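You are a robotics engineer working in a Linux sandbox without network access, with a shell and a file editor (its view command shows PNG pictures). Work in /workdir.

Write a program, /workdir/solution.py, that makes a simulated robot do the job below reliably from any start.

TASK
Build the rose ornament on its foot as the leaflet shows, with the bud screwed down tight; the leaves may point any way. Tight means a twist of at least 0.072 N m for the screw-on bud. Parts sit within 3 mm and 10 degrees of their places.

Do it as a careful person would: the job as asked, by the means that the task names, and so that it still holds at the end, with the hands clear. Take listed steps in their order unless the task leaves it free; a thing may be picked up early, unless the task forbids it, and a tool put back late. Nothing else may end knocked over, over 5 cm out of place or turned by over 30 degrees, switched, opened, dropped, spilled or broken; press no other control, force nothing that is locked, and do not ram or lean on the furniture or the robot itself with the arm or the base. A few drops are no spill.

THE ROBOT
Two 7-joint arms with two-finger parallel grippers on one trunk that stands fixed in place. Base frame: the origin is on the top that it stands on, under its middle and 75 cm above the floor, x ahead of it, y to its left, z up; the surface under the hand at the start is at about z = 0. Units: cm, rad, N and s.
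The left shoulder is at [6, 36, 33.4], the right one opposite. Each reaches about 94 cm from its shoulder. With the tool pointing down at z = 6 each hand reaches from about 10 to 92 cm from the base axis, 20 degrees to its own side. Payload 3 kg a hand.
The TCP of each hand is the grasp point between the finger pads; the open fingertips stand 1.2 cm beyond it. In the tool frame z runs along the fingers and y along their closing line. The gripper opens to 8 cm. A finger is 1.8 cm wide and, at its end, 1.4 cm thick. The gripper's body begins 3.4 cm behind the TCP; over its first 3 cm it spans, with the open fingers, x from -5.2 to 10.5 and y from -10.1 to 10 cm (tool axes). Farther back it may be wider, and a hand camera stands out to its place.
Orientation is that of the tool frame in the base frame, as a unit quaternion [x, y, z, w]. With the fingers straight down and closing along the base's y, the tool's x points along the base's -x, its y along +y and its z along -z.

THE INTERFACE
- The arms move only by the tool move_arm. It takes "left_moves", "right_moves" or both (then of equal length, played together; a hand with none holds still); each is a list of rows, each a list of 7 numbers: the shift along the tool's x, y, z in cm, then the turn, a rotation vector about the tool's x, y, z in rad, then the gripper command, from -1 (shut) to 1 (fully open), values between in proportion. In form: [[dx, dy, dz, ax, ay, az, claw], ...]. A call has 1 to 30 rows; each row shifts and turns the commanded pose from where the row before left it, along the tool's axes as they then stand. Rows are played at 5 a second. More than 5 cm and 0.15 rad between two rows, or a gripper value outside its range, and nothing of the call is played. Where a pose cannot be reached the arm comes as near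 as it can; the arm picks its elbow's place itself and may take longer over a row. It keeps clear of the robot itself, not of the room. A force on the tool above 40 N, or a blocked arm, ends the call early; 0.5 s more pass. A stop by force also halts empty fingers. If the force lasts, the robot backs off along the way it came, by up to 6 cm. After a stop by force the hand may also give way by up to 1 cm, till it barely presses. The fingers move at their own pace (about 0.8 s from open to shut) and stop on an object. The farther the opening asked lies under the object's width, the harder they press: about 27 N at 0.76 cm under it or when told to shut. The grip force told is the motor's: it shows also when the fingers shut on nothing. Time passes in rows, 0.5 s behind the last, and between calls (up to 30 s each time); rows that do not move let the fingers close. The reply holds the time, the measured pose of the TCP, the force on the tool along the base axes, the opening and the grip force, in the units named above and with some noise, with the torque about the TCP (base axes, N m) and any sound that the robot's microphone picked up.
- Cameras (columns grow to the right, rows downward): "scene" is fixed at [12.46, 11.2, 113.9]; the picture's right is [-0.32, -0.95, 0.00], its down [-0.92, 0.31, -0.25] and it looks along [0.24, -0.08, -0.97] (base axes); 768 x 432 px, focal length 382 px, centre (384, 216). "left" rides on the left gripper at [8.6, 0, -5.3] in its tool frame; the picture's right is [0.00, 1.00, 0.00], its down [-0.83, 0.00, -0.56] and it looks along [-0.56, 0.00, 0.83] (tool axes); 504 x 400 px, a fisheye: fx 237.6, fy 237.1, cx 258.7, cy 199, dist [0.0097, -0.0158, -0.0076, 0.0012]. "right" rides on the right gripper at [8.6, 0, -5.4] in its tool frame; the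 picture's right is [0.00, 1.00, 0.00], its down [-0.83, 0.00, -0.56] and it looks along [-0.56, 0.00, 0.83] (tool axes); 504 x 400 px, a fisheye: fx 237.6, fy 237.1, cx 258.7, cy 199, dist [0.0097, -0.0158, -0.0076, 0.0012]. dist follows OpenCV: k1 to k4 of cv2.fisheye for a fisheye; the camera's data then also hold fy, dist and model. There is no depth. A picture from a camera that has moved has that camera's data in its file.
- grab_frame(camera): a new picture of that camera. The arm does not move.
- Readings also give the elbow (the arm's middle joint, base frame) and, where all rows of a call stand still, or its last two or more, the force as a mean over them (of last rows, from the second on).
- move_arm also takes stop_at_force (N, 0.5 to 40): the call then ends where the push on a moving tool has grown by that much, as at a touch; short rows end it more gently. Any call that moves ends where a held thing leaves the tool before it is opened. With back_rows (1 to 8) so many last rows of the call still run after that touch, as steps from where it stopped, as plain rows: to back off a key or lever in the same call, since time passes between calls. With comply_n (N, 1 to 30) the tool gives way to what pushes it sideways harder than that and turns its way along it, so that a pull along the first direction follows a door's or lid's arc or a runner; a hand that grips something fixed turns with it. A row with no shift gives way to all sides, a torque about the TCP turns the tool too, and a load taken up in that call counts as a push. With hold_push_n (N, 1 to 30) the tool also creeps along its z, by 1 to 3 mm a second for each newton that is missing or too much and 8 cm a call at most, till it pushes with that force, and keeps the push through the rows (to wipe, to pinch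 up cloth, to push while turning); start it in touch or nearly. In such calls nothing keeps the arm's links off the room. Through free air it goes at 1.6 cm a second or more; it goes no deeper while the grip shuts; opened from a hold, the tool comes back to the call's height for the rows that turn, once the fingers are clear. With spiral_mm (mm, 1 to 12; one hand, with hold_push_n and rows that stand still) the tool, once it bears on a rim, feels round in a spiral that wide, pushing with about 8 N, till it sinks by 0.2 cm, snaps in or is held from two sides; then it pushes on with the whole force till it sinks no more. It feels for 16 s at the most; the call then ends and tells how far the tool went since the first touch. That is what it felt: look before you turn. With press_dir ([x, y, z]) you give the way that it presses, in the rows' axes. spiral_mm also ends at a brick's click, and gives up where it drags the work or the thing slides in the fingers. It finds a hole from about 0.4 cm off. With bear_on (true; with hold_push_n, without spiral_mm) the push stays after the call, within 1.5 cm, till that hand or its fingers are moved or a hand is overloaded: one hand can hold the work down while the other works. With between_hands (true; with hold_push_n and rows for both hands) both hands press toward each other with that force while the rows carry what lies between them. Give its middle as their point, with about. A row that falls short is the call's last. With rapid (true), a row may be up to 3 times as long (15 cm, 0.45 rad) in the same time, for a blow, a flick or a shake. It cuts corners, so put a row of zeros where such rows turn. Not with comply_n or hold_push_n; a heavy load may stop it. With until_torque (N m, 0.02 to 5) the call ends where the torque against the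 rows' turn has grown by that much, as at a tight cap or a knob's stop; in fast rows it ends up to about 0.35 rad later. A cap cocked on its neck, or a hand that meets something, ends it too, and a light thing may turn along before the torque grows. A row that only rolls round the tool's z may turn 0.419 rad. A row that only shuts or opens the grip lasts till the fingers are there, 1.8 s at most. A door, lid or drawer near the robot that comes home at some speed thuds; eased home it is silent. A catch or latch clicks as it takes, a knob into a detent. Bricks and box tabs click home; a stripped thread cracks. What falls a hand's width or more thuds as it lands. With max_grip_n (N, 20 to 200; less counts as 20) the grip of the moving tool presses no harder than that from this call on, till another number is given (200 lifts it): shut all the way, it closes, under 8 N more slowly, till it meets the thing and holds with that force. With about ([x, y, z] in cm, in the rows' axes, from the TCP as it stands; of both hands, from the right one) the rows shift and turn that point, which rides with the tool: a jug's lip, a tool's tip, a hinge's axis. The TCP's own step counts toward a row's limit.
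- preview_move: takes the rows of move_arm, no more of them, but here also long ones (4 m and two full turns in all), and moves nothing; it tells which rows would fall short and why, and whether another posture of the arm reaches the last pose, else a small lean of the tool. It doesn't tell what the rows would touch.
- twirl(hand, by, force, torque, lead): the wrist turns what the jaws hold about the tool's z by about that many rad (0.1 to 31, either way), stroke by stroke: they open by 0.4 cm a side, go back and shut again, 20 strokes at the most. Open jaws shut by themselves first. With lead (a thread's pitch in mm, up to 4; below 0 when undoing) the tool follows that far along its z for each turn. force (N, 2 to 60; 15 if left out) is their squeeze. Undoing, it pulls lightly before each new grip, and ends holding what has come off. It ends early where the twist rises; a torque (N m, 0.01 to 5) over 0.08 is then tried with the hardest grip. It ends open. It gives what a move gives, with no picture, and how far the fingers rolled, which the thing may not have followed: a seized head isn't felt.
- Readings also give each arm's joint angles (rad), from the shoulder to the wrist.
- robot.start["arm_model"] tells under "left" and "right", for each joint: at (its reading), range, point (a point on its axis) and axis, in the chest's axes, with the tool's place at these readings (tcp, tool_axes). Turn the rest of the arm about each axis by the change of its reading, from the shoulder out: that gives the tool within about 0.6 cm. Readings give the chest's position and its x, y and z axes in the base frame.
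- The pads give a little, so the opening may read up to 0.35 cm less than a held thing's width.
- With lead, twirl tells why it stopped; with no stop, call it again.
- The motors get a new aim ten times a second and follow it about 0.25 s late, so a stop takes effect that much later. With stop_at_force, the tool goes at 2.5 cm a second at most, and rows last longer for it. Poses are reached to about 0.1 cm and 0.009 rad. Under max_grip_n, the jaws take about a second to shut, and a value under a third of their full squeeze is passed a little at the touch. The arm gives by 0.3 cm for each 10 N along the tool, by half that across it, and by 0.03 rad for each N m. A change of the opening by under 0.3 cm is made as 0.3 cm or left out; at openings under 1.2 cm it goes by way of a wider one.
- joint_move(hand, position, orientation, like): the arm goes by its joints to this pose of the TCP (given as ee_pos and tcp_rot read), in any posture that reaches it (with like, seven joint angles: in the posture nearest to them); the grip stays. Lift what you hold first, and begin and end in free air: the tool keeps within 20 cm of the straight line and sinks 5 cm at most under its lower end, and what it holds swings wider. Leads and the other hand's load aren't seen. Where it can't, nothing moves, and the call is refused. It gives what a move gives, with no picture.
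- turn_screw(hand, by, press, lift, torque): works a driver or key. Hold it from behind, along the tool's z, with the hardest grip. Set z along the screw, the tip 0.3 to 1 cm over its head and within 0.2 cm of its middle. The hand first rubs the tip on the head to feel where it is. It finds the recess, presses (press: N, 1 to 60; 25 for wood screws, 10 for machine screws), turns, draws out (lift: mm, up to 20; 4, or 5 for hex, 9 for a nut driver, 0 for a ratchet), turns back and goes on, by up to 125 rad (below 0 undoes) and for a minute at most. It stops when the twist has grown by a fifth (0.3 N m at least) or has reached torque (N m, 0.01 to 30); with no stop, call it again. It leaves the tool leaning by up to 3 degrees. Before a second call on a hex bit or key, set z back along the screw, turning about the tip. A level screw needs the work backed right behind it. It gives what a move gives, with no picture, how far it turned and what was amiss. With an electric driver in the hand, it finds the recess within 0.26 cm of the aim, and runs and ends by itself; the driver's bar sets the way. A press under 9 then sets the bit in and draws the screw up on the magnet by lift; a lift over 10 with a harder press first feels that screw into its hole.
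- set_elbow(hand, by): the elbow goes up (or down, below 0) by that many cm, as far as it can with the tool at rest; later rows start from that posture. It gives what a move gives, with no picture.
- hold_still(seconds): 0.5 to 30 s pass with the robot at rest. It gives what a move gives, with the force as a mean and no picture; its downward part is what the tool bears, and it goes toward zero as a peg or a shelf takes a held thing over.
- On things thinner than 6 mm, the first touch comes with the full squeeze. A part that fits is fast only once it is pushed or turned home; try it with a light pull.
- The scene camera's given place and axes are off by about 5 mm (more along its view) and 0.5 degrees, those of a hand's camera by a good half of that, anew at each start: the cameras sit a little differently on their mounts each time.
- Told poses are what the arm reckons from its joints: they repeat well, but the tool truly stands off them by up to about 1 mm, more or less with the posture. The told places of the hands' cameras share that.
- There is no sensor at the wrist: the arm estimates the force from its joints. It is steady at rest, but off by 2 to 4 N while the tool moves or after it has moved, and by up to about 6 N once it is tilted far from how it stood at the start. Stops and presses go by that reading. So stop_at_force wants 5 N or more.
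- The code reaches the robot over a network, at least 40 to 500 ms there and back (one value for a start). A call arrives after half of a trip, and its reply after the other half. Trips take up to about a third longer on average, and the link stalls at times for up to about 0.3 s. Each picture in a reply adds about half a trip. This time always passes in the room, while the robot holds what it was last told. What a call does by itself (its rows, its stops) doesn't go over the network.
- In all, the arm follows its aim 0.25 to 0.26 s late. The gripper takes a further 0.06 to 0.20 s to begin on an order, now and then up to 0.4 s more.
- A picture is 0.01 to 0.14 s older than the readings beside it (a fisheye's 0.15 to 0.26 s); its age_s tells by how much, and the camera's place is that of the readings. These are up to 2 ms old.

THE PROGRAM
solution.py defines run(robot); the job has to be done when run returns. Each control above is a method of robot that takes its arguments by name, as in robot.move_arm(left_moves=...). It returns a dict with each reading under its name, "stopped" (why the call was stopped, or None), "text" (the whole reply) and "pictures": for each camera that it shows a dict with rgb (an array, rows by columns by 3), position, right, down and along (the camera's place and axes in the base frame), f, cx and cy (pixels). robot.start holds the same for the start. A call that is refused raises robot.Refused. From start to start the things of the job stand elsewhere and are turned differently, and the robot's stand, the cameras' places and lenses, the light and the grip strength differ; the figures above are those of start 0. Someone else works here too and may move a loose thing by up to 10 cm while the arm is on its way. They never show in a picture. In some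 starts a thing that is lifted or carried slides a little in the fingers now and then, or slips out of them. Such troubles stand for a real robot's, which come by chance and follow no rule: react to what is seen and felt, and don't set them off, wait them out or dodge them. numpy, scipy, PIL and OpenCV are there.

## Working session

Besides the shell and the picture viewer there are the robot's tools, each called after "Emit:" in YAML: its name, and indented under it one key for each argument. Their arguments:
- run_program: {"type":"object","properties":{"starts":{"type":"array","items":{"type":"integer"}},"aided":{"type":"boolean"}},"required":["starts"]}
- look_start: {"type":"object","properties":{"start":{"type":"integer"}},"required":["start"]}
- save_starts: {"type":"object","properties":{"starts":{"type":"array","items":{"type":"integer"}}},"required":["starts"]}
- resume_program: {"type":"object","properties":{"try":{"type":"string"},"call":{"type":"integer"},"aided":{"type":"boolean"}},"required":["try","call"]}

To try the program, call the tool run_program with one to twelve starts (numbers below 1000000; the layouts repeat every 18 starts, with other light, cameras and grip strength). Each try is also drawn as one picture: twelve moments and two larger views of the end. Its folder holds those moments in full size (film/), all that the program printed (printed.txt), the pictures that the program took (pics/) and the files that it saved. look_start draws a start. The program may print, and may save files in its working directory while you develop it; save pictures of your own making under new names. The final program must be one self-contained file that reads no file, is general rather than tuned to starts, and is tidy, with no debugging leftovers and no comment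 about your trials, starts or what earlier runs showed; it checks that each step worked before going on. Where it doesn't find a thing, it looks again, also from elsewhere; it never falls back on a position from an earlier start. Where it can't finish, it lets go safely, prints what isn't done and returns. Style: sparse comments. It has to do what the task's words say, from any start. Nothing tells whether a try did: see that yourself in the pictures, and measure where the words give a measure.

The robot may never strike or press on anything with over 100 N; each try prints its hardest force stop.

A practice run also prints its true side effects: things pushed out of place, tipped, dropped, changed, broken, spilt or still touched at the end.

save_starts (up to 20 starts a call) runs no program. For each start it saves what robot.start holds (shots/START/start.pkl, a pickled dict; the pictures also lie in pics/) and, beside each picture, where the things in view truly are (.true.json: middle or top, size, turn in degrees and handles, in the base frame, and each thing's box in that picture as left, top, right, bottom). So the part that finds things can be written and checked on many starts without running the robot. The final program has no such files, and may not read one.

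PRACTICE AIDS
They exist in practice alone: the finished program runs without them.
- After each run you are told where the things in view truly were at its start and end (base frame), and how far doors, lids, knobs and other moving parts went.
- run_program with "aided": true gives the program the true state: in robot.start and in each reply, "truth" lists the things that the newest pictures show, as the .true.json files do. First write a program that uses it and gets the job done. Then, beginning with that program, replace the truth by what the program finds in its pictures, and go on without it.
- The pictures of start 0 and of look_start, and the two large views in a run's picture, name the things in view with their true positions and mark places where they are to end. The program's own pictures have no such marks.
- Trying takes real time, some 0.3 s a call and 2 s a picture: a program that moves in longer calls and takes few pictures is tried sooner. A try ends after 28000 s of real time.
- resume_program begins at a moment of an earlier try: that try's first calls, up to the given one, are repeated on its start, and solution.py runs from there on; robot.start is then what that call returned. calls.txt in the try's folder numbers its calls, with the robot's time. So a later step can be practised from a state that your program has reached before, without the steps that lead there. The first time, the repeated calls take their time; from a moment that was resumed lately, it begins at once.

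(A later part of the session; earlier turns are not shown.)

```bash
cd /workdir && cp lib.py solution.py && cp -r src src_058 && head -n 30 solution.py | cut -c1-200; grep -n -E '^\s*#|  # ' solution.py | cut -c1-190; echo; grep -n -E 'print\(|open\(|truth|pickle|import |sleep' solution.py | cut -c1-170; awk 'length>130' solution.py | wc -l; python3 -m pyflakes solution.py 2>&1 | head
```

```text
"""Builds the rose ornament on its foot.

The parts are found by fitting their shapes to the hand cameras' pictures. Each is taken, threaded on the stem by feel
and looked at in its place; the bud is then screwed down. T is a thing's pose, G the tool's pose in a held part's axes.
"""
import itertools
import math
from collections import Counter, namedtuple
from contextlib import suppress
from operator import itemgetter

import cv2
import numpy as np
from scipy import ndimage
from scipy.optimize import linear_sum_assignment
from scipy.sparse.csgraph import dijkstra
from scipy.spatial import cKDTree
from scipy.spatial.transform import Rotation

X, Y, Z = np.eye(3)
DEG = math.pi / 180
FIFTH = 2 * math.pi / 5
HANDS = ("left", "right")
first, second = itemgetter(0), itemgetter(1)


def other(hand):
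    return HANDS[hand == "left"]


115:# The robot keeps its hands this far from the axis on which an arm stands.
246:# A finger as boxes: half its width, then from and to outward of the pad's face, then from and to along the tool.
727:# How far a pose may be off: along x, y and z, then about them.
967:# The parts in the leaflet's order, each with the height at which its underside belongs.
970:# Where the stem's five flats end, where the bud stands before it is screwed on, and where the stem ends.
1127:# The hand behind its fingers, as boxes in the tool's axes: palm, the box on its back, camera, bracket and wrist.
1133:# The tool's pose in the part's axes, the opening before, the reading when shut, how much speaks against it,
1134:# and how the part's axes change as it is taken.
1270:# Where the left camera surveys from and what it looks at; the right one mirrors that.
1531:# Where a hand can put back what it holds, and how far it opens to let go.
1534:# A bud that lies nearer than this to the stem would be hemmed in by the leaves and petals.
1536:# The bud runs free for this many radians; the rest is turned with the foot pressed down, or the foot would turn too.
1687:        # A fingertip may come twice as deep into the clutter's rim as a grasp.
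1738:        # A pose from which the part can't be put on is worth as much as it shortens the way to one from which it can.
1929:            # A finger that opened between two cups' petals would wedge there.

6:import itertools
7:import math
8:from collections import Counter, namedtuple
9:from contextlib import suppress
10:from operator import itemgetter
12:import cv2
13:import numpy as np
14:from scipy import ndimage
15:from scipy.optimize import linear_sum_assignment
16:from scipy.sparse.csgraph import dijkstra
17:from scipy.spatial import cKDTree
18:from scipy.spatial.transform import Rotation
2099:            print("The %s lies askew on the ornament." % name)
2125:                print("Trouble:", trouble)
2128:        print("The rose is built and its bud is tight.")
2144:        print("Not done: " + "".join("the %s is not on the stem, " % name for name in missing) + "the bud is not tight.")
0
python3.13: No module named pyflakes
```

```bash
cd /workdir && grep -n -i -E 'trial|earlier run|start [0-9]|layout|tuned|debug|todo|practice' solution.py | cut -c1-200; grep -n -E '^(class|def) |^[A-Z_, ]+ = ' solution.py | cut -c1-150 | head -190
```

```text
20:X, Y, Z = np.eye(3)
21:DEG = math.pi / 180
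22:FIFTH = 2 * math.pi / 5
23:HANDS = ("left", "right")
27:def other(hand):
31:def unit(v):
36:def rot(vector):
40:def rotvec(matrix):
44:def pose(turn=None, at=(0, 0, 0)):
45:    T = np.eye(4)
52:def inv(T):
56:def apply(T, points):
60:def shifted(T, by):
61:    T = np.array(T)
66:def backed(tool, by):
70:def at_height(T, z):
74:def frame(z, y):
81:def heading(angle):
85:def yaw_of(T):
89:def angle_between(a, b):
93:def wrap(angle, period=2 * math.pi):
97:def gap(A, B):
101:def blend(A, B, share):
106:def spiral(step, count):
111:def lattice(x, y, z, step):
116:PEDESTAL = 10.4
119:class Arm:
160:            K = np.cross(np.eye(3), self.axis[j])
171:        M = self.links(q)[:, self.link]
183:            M = self.links(q)
184:            T = M[:, 7] @ self.tool
189:            J = np.swapaxes(np.concatenate([np.cross(axes, T[:, None, :3, 3] - points) / 30, axes], 2), 1, 2)
220:def tints(rgb):
225:def commonest(values):
233:def ramp(values, low, high):
237:def sample(image, pixels):
247:FINGER = np.array([[0.9, 0.0, 1.45, -0.8, 1.2], [1.0, 0.6, 2.2, -1.8, -0.6], [1.05, 1.2, 2.65, -3.5, -1.6],
251:def finger_boxes(opening):
259:def told_pose(picture):
263:class View:
346:MAST = np.array([[-2 - 0.2 * z, 0, z] for z in range(4, 110, 5)])
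349:def joint_span(a, b):
354:class Trouble(Exception):
358:class Rig:
524:        T = self.arms[hand].tool_at(q)[0]
569:KINDS = {"crimson": "pink"}
572:def lathe(profile, sides=20, bore=None):
588:def tube(outer, inner, height, keyed=False):
592:def leaf(reach, widths, heights, sag, thickness):
602:def wall(curve, t):
610:def petal(curve, outline, cupping, spiral, thickness):
622:def round_about(patch, count, start=0.0):
626:class Shape:
726:BOARD = 0.9
728:FLAT = (4, 4, 0.02, 0.008, 0.008, 1.2)
729:LOOSE = (4, 4, 4, 1.2, 1.2, 1.2)
730:RESTING = (0.3, 0.3, 0.04, 0.01, 0.01, 0.1)
731:KNOWN = (0.12, 0.12, 0.12, 0.025, 0.025, 0.025)
732:SLID = (0.8, 0.8, 0.8, 0.3, 0.3, 0.3)
733:THREADED = (0.1, 0.1, 1, 0.03, 0.03, 0.4)
734:SLIDING = (4, 4, 0.004, 0.001, 0.001, 0.001)
737:def find_edges(view, colour, pixels, normals, contrast, reach):
762:def nudged(T, about, by):
769:def fit(shape, T, views, reaches, spread, hiding=(), riders=()):
796:            W = J.T * (w / (1 + ((e - J @ by) / max(0.5, scale * reach)) ** 2))
799:        T = nudged(T, shape.middle, by[:6])
806:def colour_match(shape, T, views, hiding=()):
817:def levelled(shape, T, floor, steep=0.7):
821:    U = nudged(T, shape.middle, np.concatenate([np.zeros(3), angle_between(axis, level) * unit(np.cross(axis, level))]))
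825:def settle(shape, T, views, reaches, hiding=()):
837:def between_fingers(shape, T, view):
854:def mount_from_pads(views):
877:def stem_yaw(views, foot, low):
906:def rings_shown(T, view):
918:def end_for_end(T):
922:def right_way(T, views):
927:def edge_field(view, known):
939:def search(shape, centre, views, known):
962:def cup_shape(curve, phase):
968:SEAT = {"long sleeve": 2.8, "leaf collar": 6.8, "short sleeve": 8.6, "sepal star": 11.1,
971:SHOULDER, STUD, STEM_TOP = 15.63, 17.0, 17.5
972:WALLS = {"large cup": (1.1, 0.15, 5.17, -0.18, 4.52, 2.96, 5.99, 4.47),
975:SHAPES = {
994:CELL = 0.4
997:def lying_ways(name):
1014:def middle_of(name, T):
1018:def doubts(refuted, name, T):
1023:def best_rest(name, T, views, reaches, hiding=()):
1031:class Survey:
1059:                T = pose(turn, -turn @ shape.middle)
1126:DOWN = np.diag([-1.0, 1, -1])
1128:HAND = np.array([[[-2.1, -10.3, -7], [2.1, 10.3, -3.6]], [[-3.1, -10.2, -12], [3.1, 10.2, -6]],
1131:ROUNDING = np.array([0.1, 0.1, 0.1, 0.1, 1.1, 2, 0.2, 1, 0.5, 2, 4], np.float32)
1138:def hand_gaps(tool, opening, points):
1148:def hand_gap(tools, opening, points):
1153:def crowding(tools, opening, solids, clutter):
1163:def hand_points(opening):
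1168:def hand_bottom(tools, opening):
1174:def round_grasps(ways, turns, opening, width):
1180:def petal_pinches(name, lean, phase, shy):
1190:def blade_pinches():
1200:def sepal_pairs():
1209:def sweeps(name, T, count=40000):
1228:def touches(count=30000):
1238:ROUND = range(0, 360, 15)
1239:GRASPS = {
1264:def plain_grasps(name):
1271:LOOKOUTS = np.array([[[40, 8, 40], [36, 16, 0]], [[28, 14, 42], [32, 24, 0]], [[42, 40, 40], [36, 32, 0]],
1275:class Table:
1459:        T = self.loose[name][0][1]
1475:            T = fit(SHAPES[name], end_for_end(T), views, (5, 3, 2, 2), RESTING, hiding)[0]
1477:            T = pose(frame(T[:3, 2], np.cross(T[:3, 2], Z)), T[:3, 3])
1533:NEAR, APART, CRAMPED, EMPTY = 3.5, 12, 4, 0.12
1535:HEMMED = 17.5
1537:THREAD = 36.5
1540:class Job:
1798:        T = self.table.confirm(name, T, rig.look(hand), either_way)
1807:        G = inv(T @ grasp.sweep) @ rig.tool(hand)
1834:        G = self.in_hand(giver, name, G)
1835:        G = self.grip(name, rig.tool(giver) @ inv(G), pick)
1891:        G = self.take(name, T, pick, rest=rest)
1893:        G = self.in_hand(pick.hand, name, G)
1905:                G = self.in_hand(hand, name, G, view)
1920:        G = self.sight(hand, name, G)
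1950:                    G = self.in_hand(hand, name, G)
1951:            T = rig.tool(hand) @ inv(G)
1966:            G = self.in_hand(hand, name, G)
1982:                G = held
1987:        T = table.inspect(name)
1990:            G = self.take(name, T, pick)
2147:def run(robot):
```

Emit:
run_program:
  starts: [1008,1009,1011,1013,1015,1018,1020,1021,1023,1025]
  aided: false

```text
start 1008: the program ran to its end; ended at 1329 s after 661 calls; force stops 0; side effects: none; picture: runs/059_start1008/film.png
truly, at the start (base frame, cm): ornament foot middle [21.7, -1.9, 8.7], turned 71.0 degrees; long stem sleeve middle [20.0, 24.7, 2.9], turned -90.0 degrees; leaf collar middle [35.8, -14.5, 1.9], turned 8.0 degrees; short stem sleeve middle [31.1, -22.7, 2.2], turned -177.0 degrees; sepal star middle [22.1, 13.6, 1.7], turned -12.0 degrees; large petal cup middle [35.8, 38.7, 3.2], turned -127.0 degrees; medium petal cup middle [35.7, -36.6, 3.1], turned -112.0 degrees; small petal cup middle [33.4, 17.1, 2.9], turned -123.0 degrees; screw-on bud middle [21.5, -15.1, 2.5], turned 1.0 degrees; glue nozzle middle [48.0, -34.5, 16.9], turned to 120.0 degrees (shut 0.0, open 120.0); bird house ornament middle [50.9, -60.7, 13.8], turned -144.0 degrees; glue bottle collar middle [48.0, -34.5, 15.0], turned -128.0 degrees; oval sign middle [50.0, -59.5, 9.1], turned -144.0 degrees; orange middle [67.4, -59.1, 16.4], turned -90.0 degrees; orange middle [64.7, -52.6, 10.6], turned -41.0 degrees; rose bouquet middle [42.7, -81.1, 14.5], turned -90.0 degrees
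truly, at the end (base frame, cm): ornament foot middle [21.8, -1.4, 8.7], turned 60.0 degrees; long stem sleeve middle [21.9, -1.5, 4.8], turned -121.0 degrees; leaf collar middle [21.8, -1.4, 7.8], turned -16.0 degrees; short stem sleeve middle [21.8, -1.4, 9.8], turned -171.0 degrees; sepal star middle [21.7, -1.8, 11.9], turned -14.0 degrees; large petal cup middle [22.0, -1.4, 15.0], turned -86.0 degrees; medium petal cup middle [21.9, -1.3, 16.1], turned 130.0 degrees; small petal cup middle [21.8, -1.5, 17.1], turned 130.0 degrees; screw-on bud middle [21.8, -1.4, 19.4], turned 21.0 degrees
truly, parts that move: glue nozzle turns from 0 (shut) to 120 (open) degrees: 120 at the start, 120 to 120 on the way, 120 at the end; thirty second key slides from 0 (shut) to 2 (open) mm: -0 at the start, -0 to -0 on the way, -0 at the end; sixty second key slides from 0 (shut) to 2 (open) mm: -0 at the start, -0 to -0 on the way, -0 at the end
Trouble: the short sleeve is not where it was seen
Trouble: the left hand did not get there: stopped in row 5 (left hand): the held thing left the tool; the commanded pose is now the measured one
The rose is built and its bud is tight.

start 1009: the program ran to its end; ended at 1376 s after 636 calls; force stops 0; side effects: none; picture: runs/059_start1009/film.png
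truly, at the start (base frame, cm): ornament foot middle [23.7, -1.8, 8.7], turned -3.0 degrees; long stem sleeve middle [19.1, 26.2, 2.9], turned -174.0 degrees; leaf collar middle [21.0, -31.9, 1.9], turned -81.0 degrees; short stem sleeve middle [18.9, -43.3, 2.2], turned -10.0 degrees; sepal star middle [21.1, 13.6, 1.7], turned -59.0 degrees; large petal cup middle [30.9, 34.0, 3.2], turned -125.0 degrees; medium petal cup middle [35.5, -36.1, 3.1], turned 170.0 degrees; small petal cup middle [33.5, 12.5, 2.9], turned 130.0 degrees; screw-on bud middle [27.3, -16.6, 2.5], turned -75.0 degrees; glue nozzle middle [48.0, -34.5, 16.9], turned to 120.0 degrees (shut 0.0, open 120.0); glue bottle collar middle [48.0, -34.5, 15.0], turned -128.0 degrees; bird house ornament middle [50.9, -60.7, 13.8], turned -144.0 degrees; narrow two-petal cone middle [57.2, -6.9, 0.7], its own corners [[54.7, -7.4, 1.5], [54.6, -7.5, 0.9], [57.1, -9.5, 1.1], [58.5, -5.5, 0.4]], 100% lying open; oval sign middle [50.0, -59.5, 9.1], turned -144.0 degrees; one-petal cone middle [54.0, -10.1, 0.6], its own corners [[52.4, -8.9, 1.3], [52.3, -11.1, 1.1], [55.7, -10.3, 0.2], [55.7, -9.9, 0.2]], 84% lying open; wide two-petal cone middle [49.6, -3.6, 1.1], its own corners [[46.6, -2.8, 2.3], [48.6, -6.3, 0.1], [49.7, -7.0, 1.5], [51.4, -2.1, 0.4]], 47% lying open
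truly, at the end (base frame, cm): ornament foot middle [24.1, -1.3, 8.7], turned -19.0 degrees; long stem sleeve middle [24.1, -1.3, 4.8], turned 179.0 degrees; leaf collar middle [24.1, -1.4, 7.8], turned -101.0 degrees; short stem sleeve middle [24.1, -1.4, 9.8], turned -125.0 degrees; sepal star middle [23.9, -1.7, 11.9], turned -20.0 degrees; large petal cup middle [23.9, -1.2, 15.0], turned 49.0 degrees; medium petal cup middle [24.2, -1.4, 16.1], turned 51.0 degrees; small petal cup middle [24.1, -1.4, 17.1], turned 123.0 degrees; screw-on bud middle [24.1, -1.3, 19.4], turned 41.0 degrees
truly, parts that move: glue nozzle turns from 0 (shut) to 120 (open) degrees: 120 at the start, 120 to 120 on the way, 120 at the end; thirty second key slides from 0 (shut) to 2 (open) mm: -0 at the start, -0 to -0 on the way, -0 at the end; sixty second key slides from 0 (shut) to 2 (open) mm: -0 at the start, -0 to -0 on the way, -0 at the end
The rose is built and its bud is tight.

start 1011: the program ran to its end; ended at 1030 s after 466 calls; force stops 0; side effects: none; picture: runs/059_start1011/film.png
truly, at the start (base frame, cm): ornament foot middle [21.9, 1.0, 8.7], turned -95.0 degrees; long stem sleeve middle [35.6, 28.8, 2.9], turned 136.0 degrees; leaf collar middle [36.4, -11.0, 1.4], turned 20.0 degrees; short stem sleeve middle [27.4, -29.4, 2.2], turned -84.0 degrees; sepal star middle [22.5, 18.9, 1.7], turned -80.0 degrees; large petal cup middle [25.5, 39.5, 3.2], turned 7.0 degrees; medium petal cup middle [38.6, -29.1, 2.6], turned 86.0 degrees; small petal cup middle [31.9, 17.8, 2.9], turned 67.0 degrees; screw-on bud middle [19.0, -27.6, 2.5], turned -14.0 degrees; glue nozzle middle [48.0, -34.5, 16.9], turned to 120.0 degrees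 (shut 0.0, open 120.0); glue bottle collar middle [48.0, -34.5, 15.0], turned -128.0 degrees; glue bottle middle [48.0, -34.5, 7.8], turned -128.0 degrees; bird house ornament middle [50.9, -60.7, 13.8], turned -144.0 degrees; leaflet middle [66.8, 18.0, 13.3], turned -90.0 degrees; oval sign middle [50.0, -59.5, 9.1], turned -144.0 degrees; orange middle [64.7, -52.6, 10.6], turned -41.0 degrees
truly, at the end (base frame, cm): ornament foot middle [21.7, 0.6, 8.7], turned -104.0 degrees; long stem sleeve middle [21.6, 0.6, 4.8], turned 139.0 degrees; leaf collar middle [21.6, 0.6, 7.8], turned 20.0 degrees; short stem sleeve middle [21.7, 0.6, 9.8], turned 81.0 degrees; sepal star middle [22.0, 0.7, 11.9], turned 110.0 degrees; large petal cup middle [21.7, 0.8, 15.0], turned -34.0 degrees; medium petal cup middle [21.8, 0.5, 16.1], turned 38.0 degrees; small petal cup middle [21.6, 0.5, 17.1], turned 109.0 degrees; screw-on bud middle [21.7, 0.6, 19.4], turned -97.0 degrees
truly, parts that move: glue nozzle turns from 0 (shut) to 120 (open) degrees: 120 at the start, 120 to 120 on the way, 120 at the end; thirty second key slides from 0 (shut) to 2 (open) mm: -0 at the start, -0 to -0 on the way, -0 at the end; sixty second key slides from 0 (shut) to 2 (open) mm: -0 at the start, -0 to -0 on the way, -0 at the end
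The rose is built and its bud is tight.

start 1013: the program ran to its end; ended at 1108 s after 517 calls; force stops 0; side effects: none; picture: runs/059_start1013/film.png
truly, at the start (base frame, cm): ornament foot middle [25.4, -0.6, 8.7], turned 10.0 degrees; long stem sleeve middle [18.1, 38.9, 2.9], turned -67.0 degrees; leaf collar middle [18.0, -22.2, 1.9], turned 8.0 degrees; short stem sleeve middle [21.4, -33.1, 2.2], turned 31.0 degrees; sepal star middle [35.5, 22.8, 1.7], turned 108.0 degrees; large petal cup middle [32.9, 37.7, 3.2], turned -71.0 degrees; medium petal cup middle [34.9, -33.2, 3.1], turned -147.0 degrees; small petal cup middle [35.1, 11.9, 2.4], turned 101.0 degrees; screw-on bud middle [32.3, -10.4, 1.6], turned 126.0 degrees; glue nozzle middle [48.0, -34.5, 16.9], turned to 120.0 degrees (shut 0.0, open 120.0); glue bottle collar middle [48.0, -34.5, 15.0], turned -128.0 degrees; orange middle [64.7, -52.6, 10.6], turned -41.0 degrees; orange middle [67.4, -59.1, 16.4], turned -90.0 degrees; glue bottle middle [48.0, -34.5, 7.8], turned -128.0 degrees; bird house ornament middle [50.9, -60.7, 13.8], turned -144.0 degrees; leaflet middle [66.8, 18.0, 13.3], turned -90.0 degrees
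truly, at the end (base frame, cm): ornament foot middle [25.1, -1.0, 8.7], turned 0.0 degrees; long stem sleeve middle [25.1, -1.1, 4.8], turned -126.0 degrees; leaf collar middle [25.1, -1.0, 7.8], turned 40.0 degrees; short stem sleeve middle [25.1, -1.0, 9.8], turned -64.0 degrees; sepal star middle [24.9, -0.7, 11.9], turned -146.0 degrees; large petal cup middle [25.3, -0.9, 15.0], turned -74.0 degrees; medium petal cup middle [25.0, -0.9, 16.1], turned -146.0 degrees; small petal cup middle [25.2, -1.1, 17.1], turned 141.0 degrees; screw-on bud middle [25.1, -1.0, 19.4], turned -40.0 degrees
truly, parts that move: glue nozzle turns from 0 (shut) to 120 (open) degrees: 120 at the start, 120 to 120 on the way, 120 at the end; thirty second key slides from 0 (shut) to 2 (open) mm: -0 at the start, -0 to -0 on the way, -0 at the end; sixty second key slides from 0 (shut) to 2 (open) mm: -0 at the start, -0 to -0 on the way, -0 at the end
The rose is built and its bud is tight.

start 1015: the program ran to its end; ended at 981 s after 438 calls; force stops 0; side effects: none; picture: runs/059_start1015/film.png
truly, at the start (base frame, cm): ornament foot middle [29.2, -0.4, 8.7], turned -89.0 degrees; long stem sleeve middle [19.1, 36.6, 2.9], turned 30.0 degrees; leaf collar middle [21.9, -13.9, 1.9], turned -51.0 degrees; short stem sleeve middle [39.7, -28.2, 1.1], turned -85.0 degrees; sepal star middle [24.4, 15.3, 1.7], turned 7.0 degrees; large petal cup middle [35.0, 36.9, 3.2], turned -170.0 degrees; medium petal cup middle [24.1, -37.9, 3.1], turned -17.0 degrees; small petal cup middle [21.4, 28.3, 2.9], turned 150.0 degrees; screw-on bud middle [45.9, -11.5, 1.6], turned -167.0 degrees; glue nozzle middle [48.0, -34.5, 16.9], turned to 120.0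 degrees (shut 0.0, open 120.0); glue bottle collar middle [48.0, -34.5, 15.0], turned -128.0 degrees; bird house ornament middle [50.9, -60.7, 13.8], turned -144.0 degrees; oval sign middle [50.0, -59.5, 9.1], turned -144.0 degrees; glue bottle middle [48.0, -34.5, 7.8], turned -128.0 degrees; orange middle [64.7, -52.6, 10.6], turned -41.0 degrees; orange middle [67.4, -59.1, 16.4], turned -90.0 degrees
truly, at the end (base frame, cm): ornament foot middle [29.5, 0.0, 8.7], turned -97.0 degrees; long stem sleeve middle [29.5, -0.1, 4.8], turned 32.0 degrees; leaf collar middle [29.5, -0.1, 7.8], turned 11.0 degrees; short stem sleeve middle [29.6, 0.0, 9.8], turned -159.0 degrees; sepal star middle [29.8, -0.3, 11.9], turned 45.0 degrees; large petal cup middle [29.6, -0.3, 15.0], turned -171.0 degrees; medium petal cup middle [29.4, -0.1, 16.1], turned -99.0 degrees; small petal cup middle [29.6, -0.1, 17.1], turned -172.0 degrees; screw-on bud middle [29.5, 0.0, 19.4], turned 92.0 degrees
truly, parts that move: glue nozzle turns from 0 (shut) to 120 (open) degrees: 120 at the start, 120 to 120 on the way, 120 at the end; thirty second key slides from 0 (shut) to 2 (open) mm: -0 at the start, -0 to -0 on the way, -0 at the end; sixty second key slides from 0 (shut) to 2 (open) mm: -0 at the start, -0 to -0 on the way, -0 at the end
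The rose is built and its bud is tight.

start 1018: the program ran to its end; ended at 1261 s after 529 calls; force stops 0; side effects: none; picture: runs/059_start1018/film.png
truly, at the start (base frame, cm): ornament foot middle [25.5, -4.0, 8.7], turned 10.0 degrees; long stem sleeve middle [37.0, 37.3, 2.9], turned -107.0 degrees; leaf collar middle [19.9, -14.6, 1.9], turned 7.0 degrees; short stem sleeve middle [32.9, -14.1, 2.2], turned 95.0 degrees; sepal star middle [19.0, 22.8, 1.7], turned 160.0 degrees; large petal cup middle [25.2, 37.3, 3.2], turned -84.0 degrees; medium petal cup middle [34.0, -31.9, 3.1], turned -142.0 degrees; small petal cup middle [31.3, 12.3, 2.4], turned 72.0 degrees; screw-on bud middle [23.9, -42.4, 2.5], turned 13.0 degrees; glue nozzle middle [48.0, -34.5, 16.9], turned to 120.0 degrees (shut 0.0, open 120.0); glue bottle collar middle [48.0, -34.5, 15.0], turned -128.0 degrees; bird house ornament middle [50.9, -60.7, 13.8], turned -144.0 degrees; oval sign middle [50.0, -59.5, 9.1], turned -144.0 degrees; glue bottle middle [48.0, -34.5, 7.8], turned -128.0 degrees; nail lamp middle [24.9, -56.4, 5.0], turned -90.0 degrees; thirty second key middle [20.7, -55.9, 9.9], slid to -0.0 (shut 0.0, open 0.2)
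truly, at the end (base frame, cm): ornament foot middle [25.7, -3.6, 8.7], turned -2.0 degrees; long stem sleeve middle [25.6, -3.5, 4.8], turned -77.0 degrees; leaf collar middle [25.7, -3.6, 7.8], turned -46.0 degrees; short stem sleeve middle [25.6, -3.6, 9.8], turned 72.0 degrees; sepal star middle [25.4, -3.3, 11.9], turned -147.0 degrees; large petal cup middle [25.8, -3.7, 15.0], turned -148.0 degrees; medium petal cup middle [25.8, -3.6, 16.1], turned 68.0 degrees; small petal cup middle [25.6, -3.6, 17.1], turned 68.0 degrees; screw-on bud middle [25.7, -3.6, 19.4], turned 28.0 degrees
truly, parts that move: glue nozzle turns from 0 (shut) to 120 (open) degrees: 120 at the start, 120 to 120 on the way, 120 at the end; thirty second key slides from 0 (shut) to 2 (open) mm: -0 at the start, -0 to -0 on the way, -0 at the end; sixty second key slides from 0 (shut) to 2 (open) mm: -0 at the start, -0 to -0 on the way, -0 at the end
The rose is built and its bud is tight.

start 1020: the program ran to its end; ended at 1277 s after 582 calls; force stops 0; side effects: none; picture: runs/059_start1020/film.png
truly, at the start (base frame, cm): ornament foot middle [25.2, -0.5, 8.7], turned 142.0 degrees; long stem sleeve middle [33.3, 27.1, 2.9], turned -162.0 degrees; leaf collar middle [18.2, -16.3, 1.9], turned -36.0 degrees; short stem sleeve middle [28.1, -14.6, 2.2], turned 24.0 degrees; sepal star middle [18.0, 17.8, 1.7], turned -146.0 degrees; large petal cup middle [37.3, 38.6, 2.7], turned 37.0 degrees; medium petal cup middle [31.9, -35.6, 3.1], turned -177.0 degrees; small petal cup middle [28.4, 19.2, 2.9], turned -172.0 degrees; screw-on bud middle [22.0, -37.5, 2.5], turned 50.0 degrees; glue nozzle middle [48.0, -34.5, 16.9], turned to 120.0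 degrees (shut 0.0, open 120.0); glue bottle collar middle [48.0, -34.5, 15.0], turned -128.0 degrees; narrow two-petal cone middle [57.2, -6.9, 0.7], its own corners [[54.7, -7.4, 1.5], [54.6, -7.5, 0.9], [57.1, -9.5, 1.1], [58.5, -5.5, 0.4]], 100% lying open; one-petal cone middle [54.0, -10.1, 0.6], its own corners [[52.4, -8.9, 1.3], [52.3, -11.1, 1.1], [55.7, -10.3, 0.2], [55.7, -9.9, 0.2]], 84% lying open; wide two-petal cone middle [49.6, -3.6, 1.1], its own corners [[46.6, -2.8, 2.3], [48.6, -6.3, 0.1], [49.7, -7.0, 1.5], [51.4, -2.1, 0.4]], 47% lying open; paper bud middle [52.0, -16.9, 0.4], its own corners [[50.4, -15.8, 0.5], [50.2, -17.2, 0.5], [53.5, -17.5, 0.2], [53.6, -17.1, 0.2]], 100% lying open; bird house ornament middle [50.9, -60.7, 13.8], turned -144.0 degrees
truly, at the end (base frame, cm): ornament foot middle [25.7, -0.7, 8.7], turned 131.0 degrees; long stem sleeve middle [25.6, -0.7, 4.8], turned -173.0 degrees; leaf collar middle [25.7, -0.7, 7.8], turned -67.0 degrees; short stem sleeve middle [25.6, -0.7, 9.8], turned -10.0 degrees; sepal star middle [25.5, -0.3, 11.9], turned -158.0 degrees; large petal cup middle [25.5, -0.6, 15.0], turned 57.0 degrees; medium petal cup middle [25.8, -0.7, 16.1], turned 57.0 degrees; small petal cup middle [25.7, -0.6, 17.1], turned -87.0 degrees; screw-on bud middle [25.7, -0.7, 19.4], turned -161.0 degrees
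truly, parts that move: glue nozzle turns from 0 (shut) to 120 (open) degrees: 120 at the start, 120 to 120 on the way, 120 at the end; thirty second key slides from 0 (shut) to 2 (open) mm: -0 at the start, -0 to -0 on the way, -0 at the end; sixty second key slides from 0 (shut) to 2 (open) mm: -0 at the start, -0 to -0 on the way, -0 at the end
Trouble: the medium cup is not where it was seen
The rose is built and its bud is tight.

start 1021: the program ran to its end; ended at 1198 s after 547 calls; force stops 0; side effects: none; picture: runs/059_start1021/film.png
truly, at the start (base frame, cm): ornament foot middle [29.5, 2.2, 8.7], turned -112.0 degrees; long stem sleeve middle [34.1, 29.1, 2.9], turned -64.0 degrees; leaf collar middle [20.9, -26.7, 1.9], turned 0.0 degrees; short stem sleeve middle [22.6, -42.9, 2.2], turned -35.0 degrees; sepal star middle [22.7, 19.4, 1.7], turned -84.0 degrees; large petal cup middle [32.7, 39.1, 3.2], turned 72.0 degrees; medium petal cup middle [25.2, -14.4, 3.1], turned -79.0 degrees; small petal cup middle [35.7, 18.9, 2.9], turned -68.0 degrees; screw-on bud middle [44.3, -15.1, 1.6], turned -169.0 degrees; glue nozzle middle [48.0, -34.5, 16.9], turned to 120.0 degrees (shut 0.0, open 120.0); glue bottle collar middle [48.0, -34.5, 15.0], turned -128.0 degrees; leaflet middle [66.8, 18.0, 13.3], turned -90.0 degrees; glue bottle middle [48.0, -34.5, 7.8], turned -128.0 degrees; orange middle [64.6, -52.6, 10.6], turned -41.0 degrees; wide three-petal cone middle [43.2, 9.6, 1.8], its own corners [[39.7, 13.0, 1.6], [40.5, 5.7, 0.9], [42.3, 5.7, 3.0], [45.8, 10.2, 0.3]], 49% lying open; flattened three-petal cone middle [50.9, 18.6, 1.2], its own corners [[50.1, 20.7, 0.1], [47.4, 15.8, 0.0], [56.0, 14.2,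 0.5], [50.5, 20.8, 0.3]], 62% lying open
truly, at the end (base frame, cm): ornament foot middle [29.4, 2.0, 8.7], turned -125.0 degrees; long stem sleeve middle [29.4, 2.0, 4.8], turned -75.0 degrees; leaf collar middle [29.4, 2.0, 7.8], turned -56.0 degrees; short stem sleeve middle [29.3, 2.0, 9.8], turned -28.0 degrees; sepal star middle [29.5, 2.4, 11.9], turned 162.0 degrees; large petal cup middle [29.2, 2.0, 15.0], turned 90.0 degrees; medium petal cup middle [29.2, 2.0, 16.1], turned -126.0 degrees; small petal cup middle [29.5, 2.0, 17.1], turned -127.0 degrees; screw-on bud middle [29.4, 2.0, 19.4], turned 168.0 degrees
truly, parts that move: glue nozzle turns from 0 (shut) to 120 (open) degrees: 120 at the start, 120 to 120 on the way, 120 at the end; thirty second key slides from 0 (shut) to 2 (open) mm: -0 at the start, -0 to -0 on the way, -0 at the end; sixty second key slides from 0 (shut) to 2 (open) mm: -0 at the start, -0 to -0 on the way, -0 at the end
The rose is built and its bud is tight.

start 1023: the program ran to its end; ended at 1322 s after 615 calls; force stops 0; side effects: none; picture: runs/059_start1023/film.png
truly, at the start (base frame, cm): ornament foot middle [28.4, -4.8, 8.7], turned -104.0 degrees; long stem sleeve middle [37.1, 24.0, 2.9], turned 139.0 degrees; leaf collar middle [19.6, -22.8, 1.9], turned -86.0 degrees; short stem sleeve middle [23.8, -40.6, 2.2], turned 17.0 degrees; sepal star middle [21.4, 23.3, 1.7], turned 173.0 degrees; large petal cup middle [25.1, 38.0, 3.2], turned -133.0 degrees; medium petal cup middle [30.5, -29.9, 3.1], turned -16.0 degrees; small petal cup middle [34.9, 16.0, 2.9], turned 62.0 degrees; screw-on bud middle [37.7, -37.9, 1.8], turned 67.0 degrees; glue nozzle middle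 [48.0, -34.5, 16.9], turned to 120.0 degrees (shut 0.0, open 120.0); glue bottle collar middle [48.0, -34.5, 15.0], turned -128.0 degrees; bird house ornament middle [50.9, -60.7, 13.8], turned -144.0 degrees; oval sign middle [50.0, -59.5, 9.1], turned -144.0 degrees; glue bottle middle [48.0, -34.5, 7.8], turned -128.0 degrees; orange middle [64.7, -52.6, 10.6], turned -41.0 degrees; orange middle [67.4, -59.1, 16.4], turned -90.0 degrees
truly, at the end (base frame, cm): ornament foot middle [28.8, -4.4, 8.7], turned -113.0 degrees; leaf collar middle [28.8, -4.4, 7.8], turned 95.0 degrees; large petal cup middle [28.9, -4.2, 15.0], turned -42.0 degrees; medium petal cup middle [28.6, -4.3, 16.1], turned -115.0 degrees; small petal cup middle [28.7, -4.3, 17.1], turned 29.0 degrees; screw-on bud middle [28.8, -4.4, 19.4], turned 3.0 degrees
truly, parts that move: glue nozzle turns from 0 (shut) to 120 (open) degrees: 120 at the start, 120 to 120 on the way, 120 at the end; thirty second key slides from 0 (shut) to 2 (open) mm: -0 at the start, -0 to -0 on the way, -0 at the end; sixty second key slides from 0 (shut) to 2 (open) mm: -0 at the start, -0 to -0 on the way, -0 at the end
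Trouble: the right hand did not get there: stopped in row 4 (right hand): the held thing left the tool; the commanded pose is now the measured one
The rose is built and its bud is tight.

start 1025: the program ran to its end; ended at 1205 s after 520 calls; force stops 0; side effects: none; picture: runs/059_start1025/film.png
truly, at the start (base frame, cm): ornament foot middle [30.0, -2.6, 8.7], turned -144.0 degrees; long stem sleeve middle [18.7, 39.2, 2.9], turned 140.0 degrees; leaf collar middle [22.2, -22.3, 1.9], turned -95.0 degrees; short stem sleeve middle [32.4, -11.5, 1.1], turned 4.0 degrees; sepal star middle [18.1, 15.1, 1.7], turned -26.0 degrees; large petal cup middle [38.8, 37.5, 2.7], turned -88.0 degrees; medium petal cup middle [34.1, -36.5, 3.1], turned -65.0 degrees; small petal cup middle [30.2, 16.8, 2.9], turned 174.0 degrees; screw-on bud middle [23.9, -37.3, 2.5], turned 179.0 degrees; bird house ornament middle [50.9, -60.7, 13.8], turned -144.0 degrees; oval sign middle [50.0, -59.5, 9.1], turned -144.0 degrees; glue nozzle middle [48.0, -34.5, 16.9], turned to 120.0 degrees (shut 0.0, open 120.0); glue bottle collar middle [48.0, -34.5, 15.0], turned -128.0 degrees; rose bouquet middle [42.7, -81.1, 14.5], turned -90.0 degrees; orange middle [67.4, -59.1, 16.4], turned -90.0 degrees; orange middle [64.7, -52.6, 10.6], turned -41.0 degrees
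truly, at the end (base frame, cm): ornament foot middle [30.2, -2.8, 8.7], turned -158.0 degrees; long stem sleeve middle [30.1, -2.8, 4.8], turned 177.0 degrees; leaf collar middle [30.2, -2.8, 7.8], turned -138.0 degrees; short stem sleeve middle [30.1, -2.7, 9.8], turned 148.0 degrees; sepal star middle [30.0, -2.4, 11.9], turned -160.0 degrees; large petal cup middle [30.0, -2.7, 15.0], turned 56.0 degrees; medium petal cup middle [30.1, -2.7, 16.1], turned -161.0 degrees; small petal cup middle [30.3, -2.8, 17.1], turned -161.0 degrees; screw-on bud middle [30.2, -2.8, 19.4], turned -149.0 degrees
truly, parts that move: glue nozzle turns from 0 (shut) to 120 (open) degrees: 120 at the start, 120 to 120 on the way, 120 at the end; thirty second key slides from 0 (shut) to 2 (open) mm: -0 at the start, -0 to -0 on the way, -0 at the end; sixty second key slides from 0 (shut) to 2 (open) mm: -0 at the start, -0 to -0 on the way, -0 at the end
Trouble: the right hand did not get there: stopped in row 5 (right hand): the held thing left the tool; the commanded pose is now the measured one
The rose is built and its bud is tight.
```

View /workdir/runs/059_start1023/film.png

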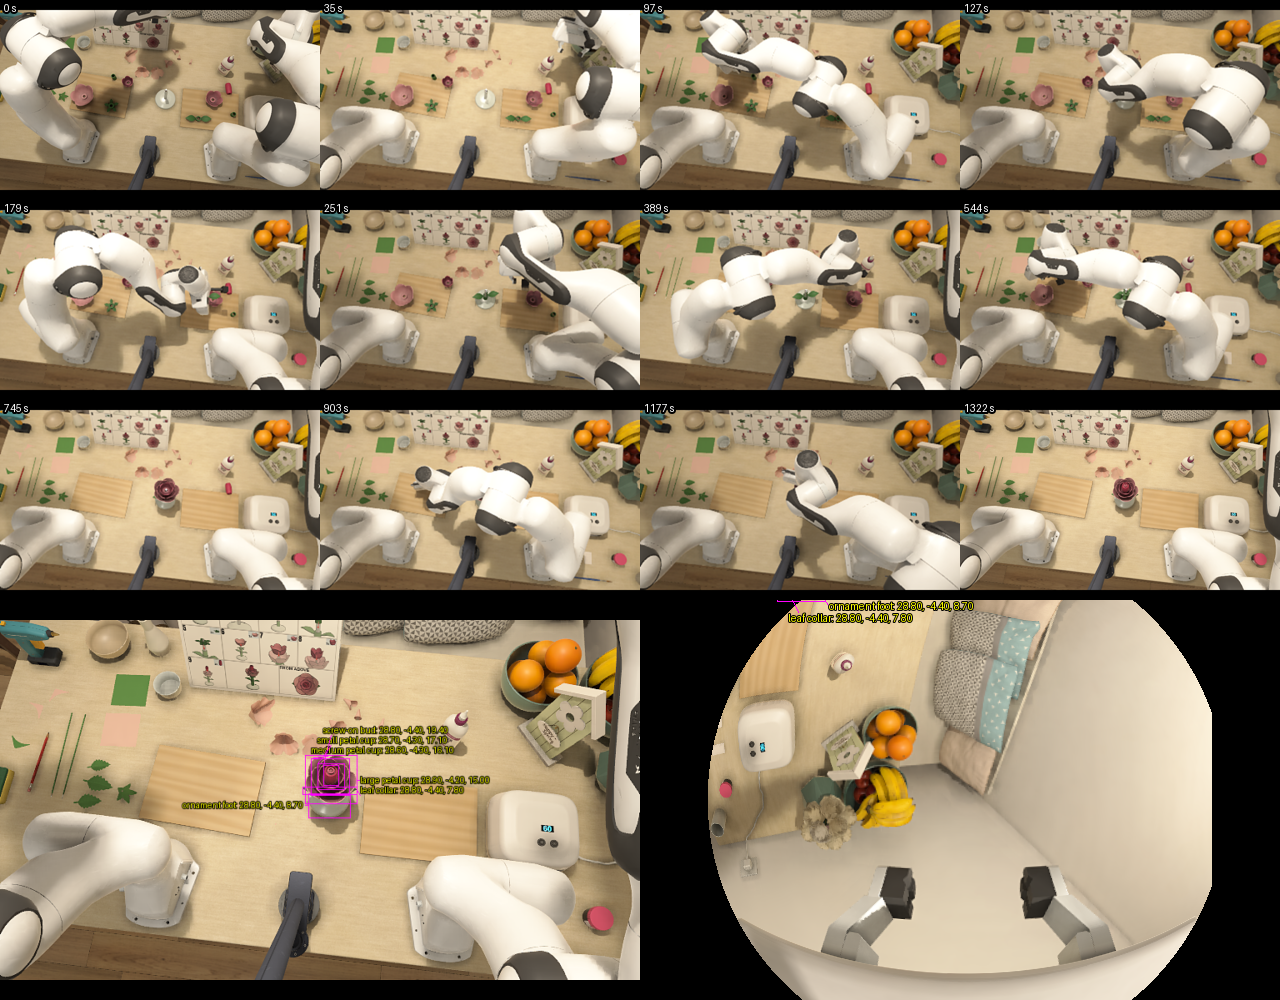

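```bash
cd /workdir && ls runs/059_start1023 runs/059_start1023/film; ls runs/059_start1023/pics | tail -n 12; for d in runs/059*; do echo $d $(grep -c . $d/calls.txt); done; head -n 5 runs/059_start1023/calls.txt | cut -c1-200; grep -n -i -E "left the tool|thud|crack" runs/059*/calls.txt | cut -c1-250
```

```text
runs/059_start1023:
calls.txt
film
film.png
pics
printed.txt
solution.py

runs/059_start1023/film:
00_0s.png
01_35s.png
02_97s.png
03_127s.png
04_179s.png
05_251s.png
06_389s.png
07_544s.png
08_745s.png
09_903s.png
10_1177s.png
11_1322s.png
645_right.json
645_right.png
652_right.json
652_right.png
656_right.json
656_right.png
660_right.json
660_right.png
664_right.json
664_right.png
667_right.json
667_right.png
runs/059_start1008 661
runs/059_start1009 636
runs/059_start1011 466
runs/059_start1013 517
runs/059_start1015 438
runs/059_start1018 529
runs/059_start1020 582
runs/059_start1021 547
runs/059_start1023 615
runs/059_start1025 520
1 1.6 s move_arm
2 3.4 s move_arm
3 4.5 s hold_still
4 6.7 s joint_move
5 7.5 s move_arm
```

```bash
cd /workdir && python3 - <<'E'
import glob, cv2, numpy as np
fs=sorted(glob.glob('runs/059_start1023/pics/*.png'))[-4:]
ims=[cv2.imread(f) for f in fs]
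print(fs)
cv2.imwrite('m0.png', np.vstack([np.hstack(ims[:2]),np.hstack(ims[2:])]))
rows=[]
for d in sorted(glob.glob('runs/059*')):
    f=sorted(glob.glob(d+'/pics/*.png'))[-1]
    im=cv2.imread(f)[20:340,110:400].copy()
    cv2.putText(im,d[-4:],(4,18),0,0.6,(255,0,0),2)
    rows.append(im)
cv2.imwrite('m1.png', np.vstack([np.hstack(rows[:5]),np.hstack(rows[5:])]))
E
for s in 1008 1023 1025; do echo == $s; cat runs/059_start$s/printed.txt | cut -c1-160; grep -n -E "hold_still" runs/059_start$s/calls.txt | awk -F: '{print $1}' | tr '\n' ' ' | cut -c1-600; echo; done
```

```text
['runs/059_start1023/pics/656_right.png', 'runs/059_start1023/pics/660_right.png', 'runs/059_start1023/pics/664_right.png', 'runs/059_start1023/pics/667_right.png']
== 1008
Trouble: the short sleeve is not where it was seen
Trouble: the left hand did not get there: stopped in row 5 (left hand): the held thing left the tool; the commanded pose is now the measured one
The rose is built and its bud is tight.
3 7 10 13 16 22 25 28 31 36 40 43 48 55 60 67 71 82 86 91 98 102 114 117 120 125 132 136 144 147 150 152 155 158 162 165 171 174 178 181 186 189 192 197 201 206 213 216 225 228 231 235 240 247 250 258 264 273 279 286 292 295 299 305 308 312 317 320 323 329 333 338 345 350 359 365 370 380 387 391 400 403 407 412 419 422 431 435 439 445 449 455 458 463 468 471 475 480 488 494 501 506 515 519 529 536 541 548 557 561 571 578 585 592 599 606 613 620 627 634 642 646 649 655 658 

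== 1023
Trouble: the right hand did not get there: stopped in row 4 (right hand): the held thing left the tool; the commanded pose is now the measured one
The rose is built and its bud is tight.
3 7 10 13 16 22 25 28 31 35 39 42 46 49 54 61 65 74 77 83 89 96 100 106 109 117 121 125 131 134 138 141 147 150 154 157 162 165 168 172 175 186 193 197 205 210 219 226 229 238 241 244 249 255 262 265 273 277 285 295 302 306 315 323 327 333 340 343 352 356 359 369 376 380 384 388 394 400 407 410 414 420 423 427 432 435 439 446 451 461 468 473 482 487 494 501 505 512 521 525 535 542 549 556 563 570 577 584 591 598 602 605 609 612 

== 1025
Trouble: the right hand did not get there: stopped in row 5 (right hand): the held thing left the tool; the commanded pose is now the measured one
The rose is built and its bud is tight.
3 7 10 13 16 22 25 28 31 36 39 42 47 55 64 71 74 84 88 94 102 109 113 124 127 131 139 146 150 160 166 170 175 183 186 194 200 203 209 216 224 227 231 234 239 242 246 250 255 258 261 265 269 275 282 286 295 300 308 313 320 323 332 335 338 348 355 358 367 374 381 391 398 401 408 416 420 431 438 445 452 459 466 473 480 487 494 501 505 508 514 517 
```

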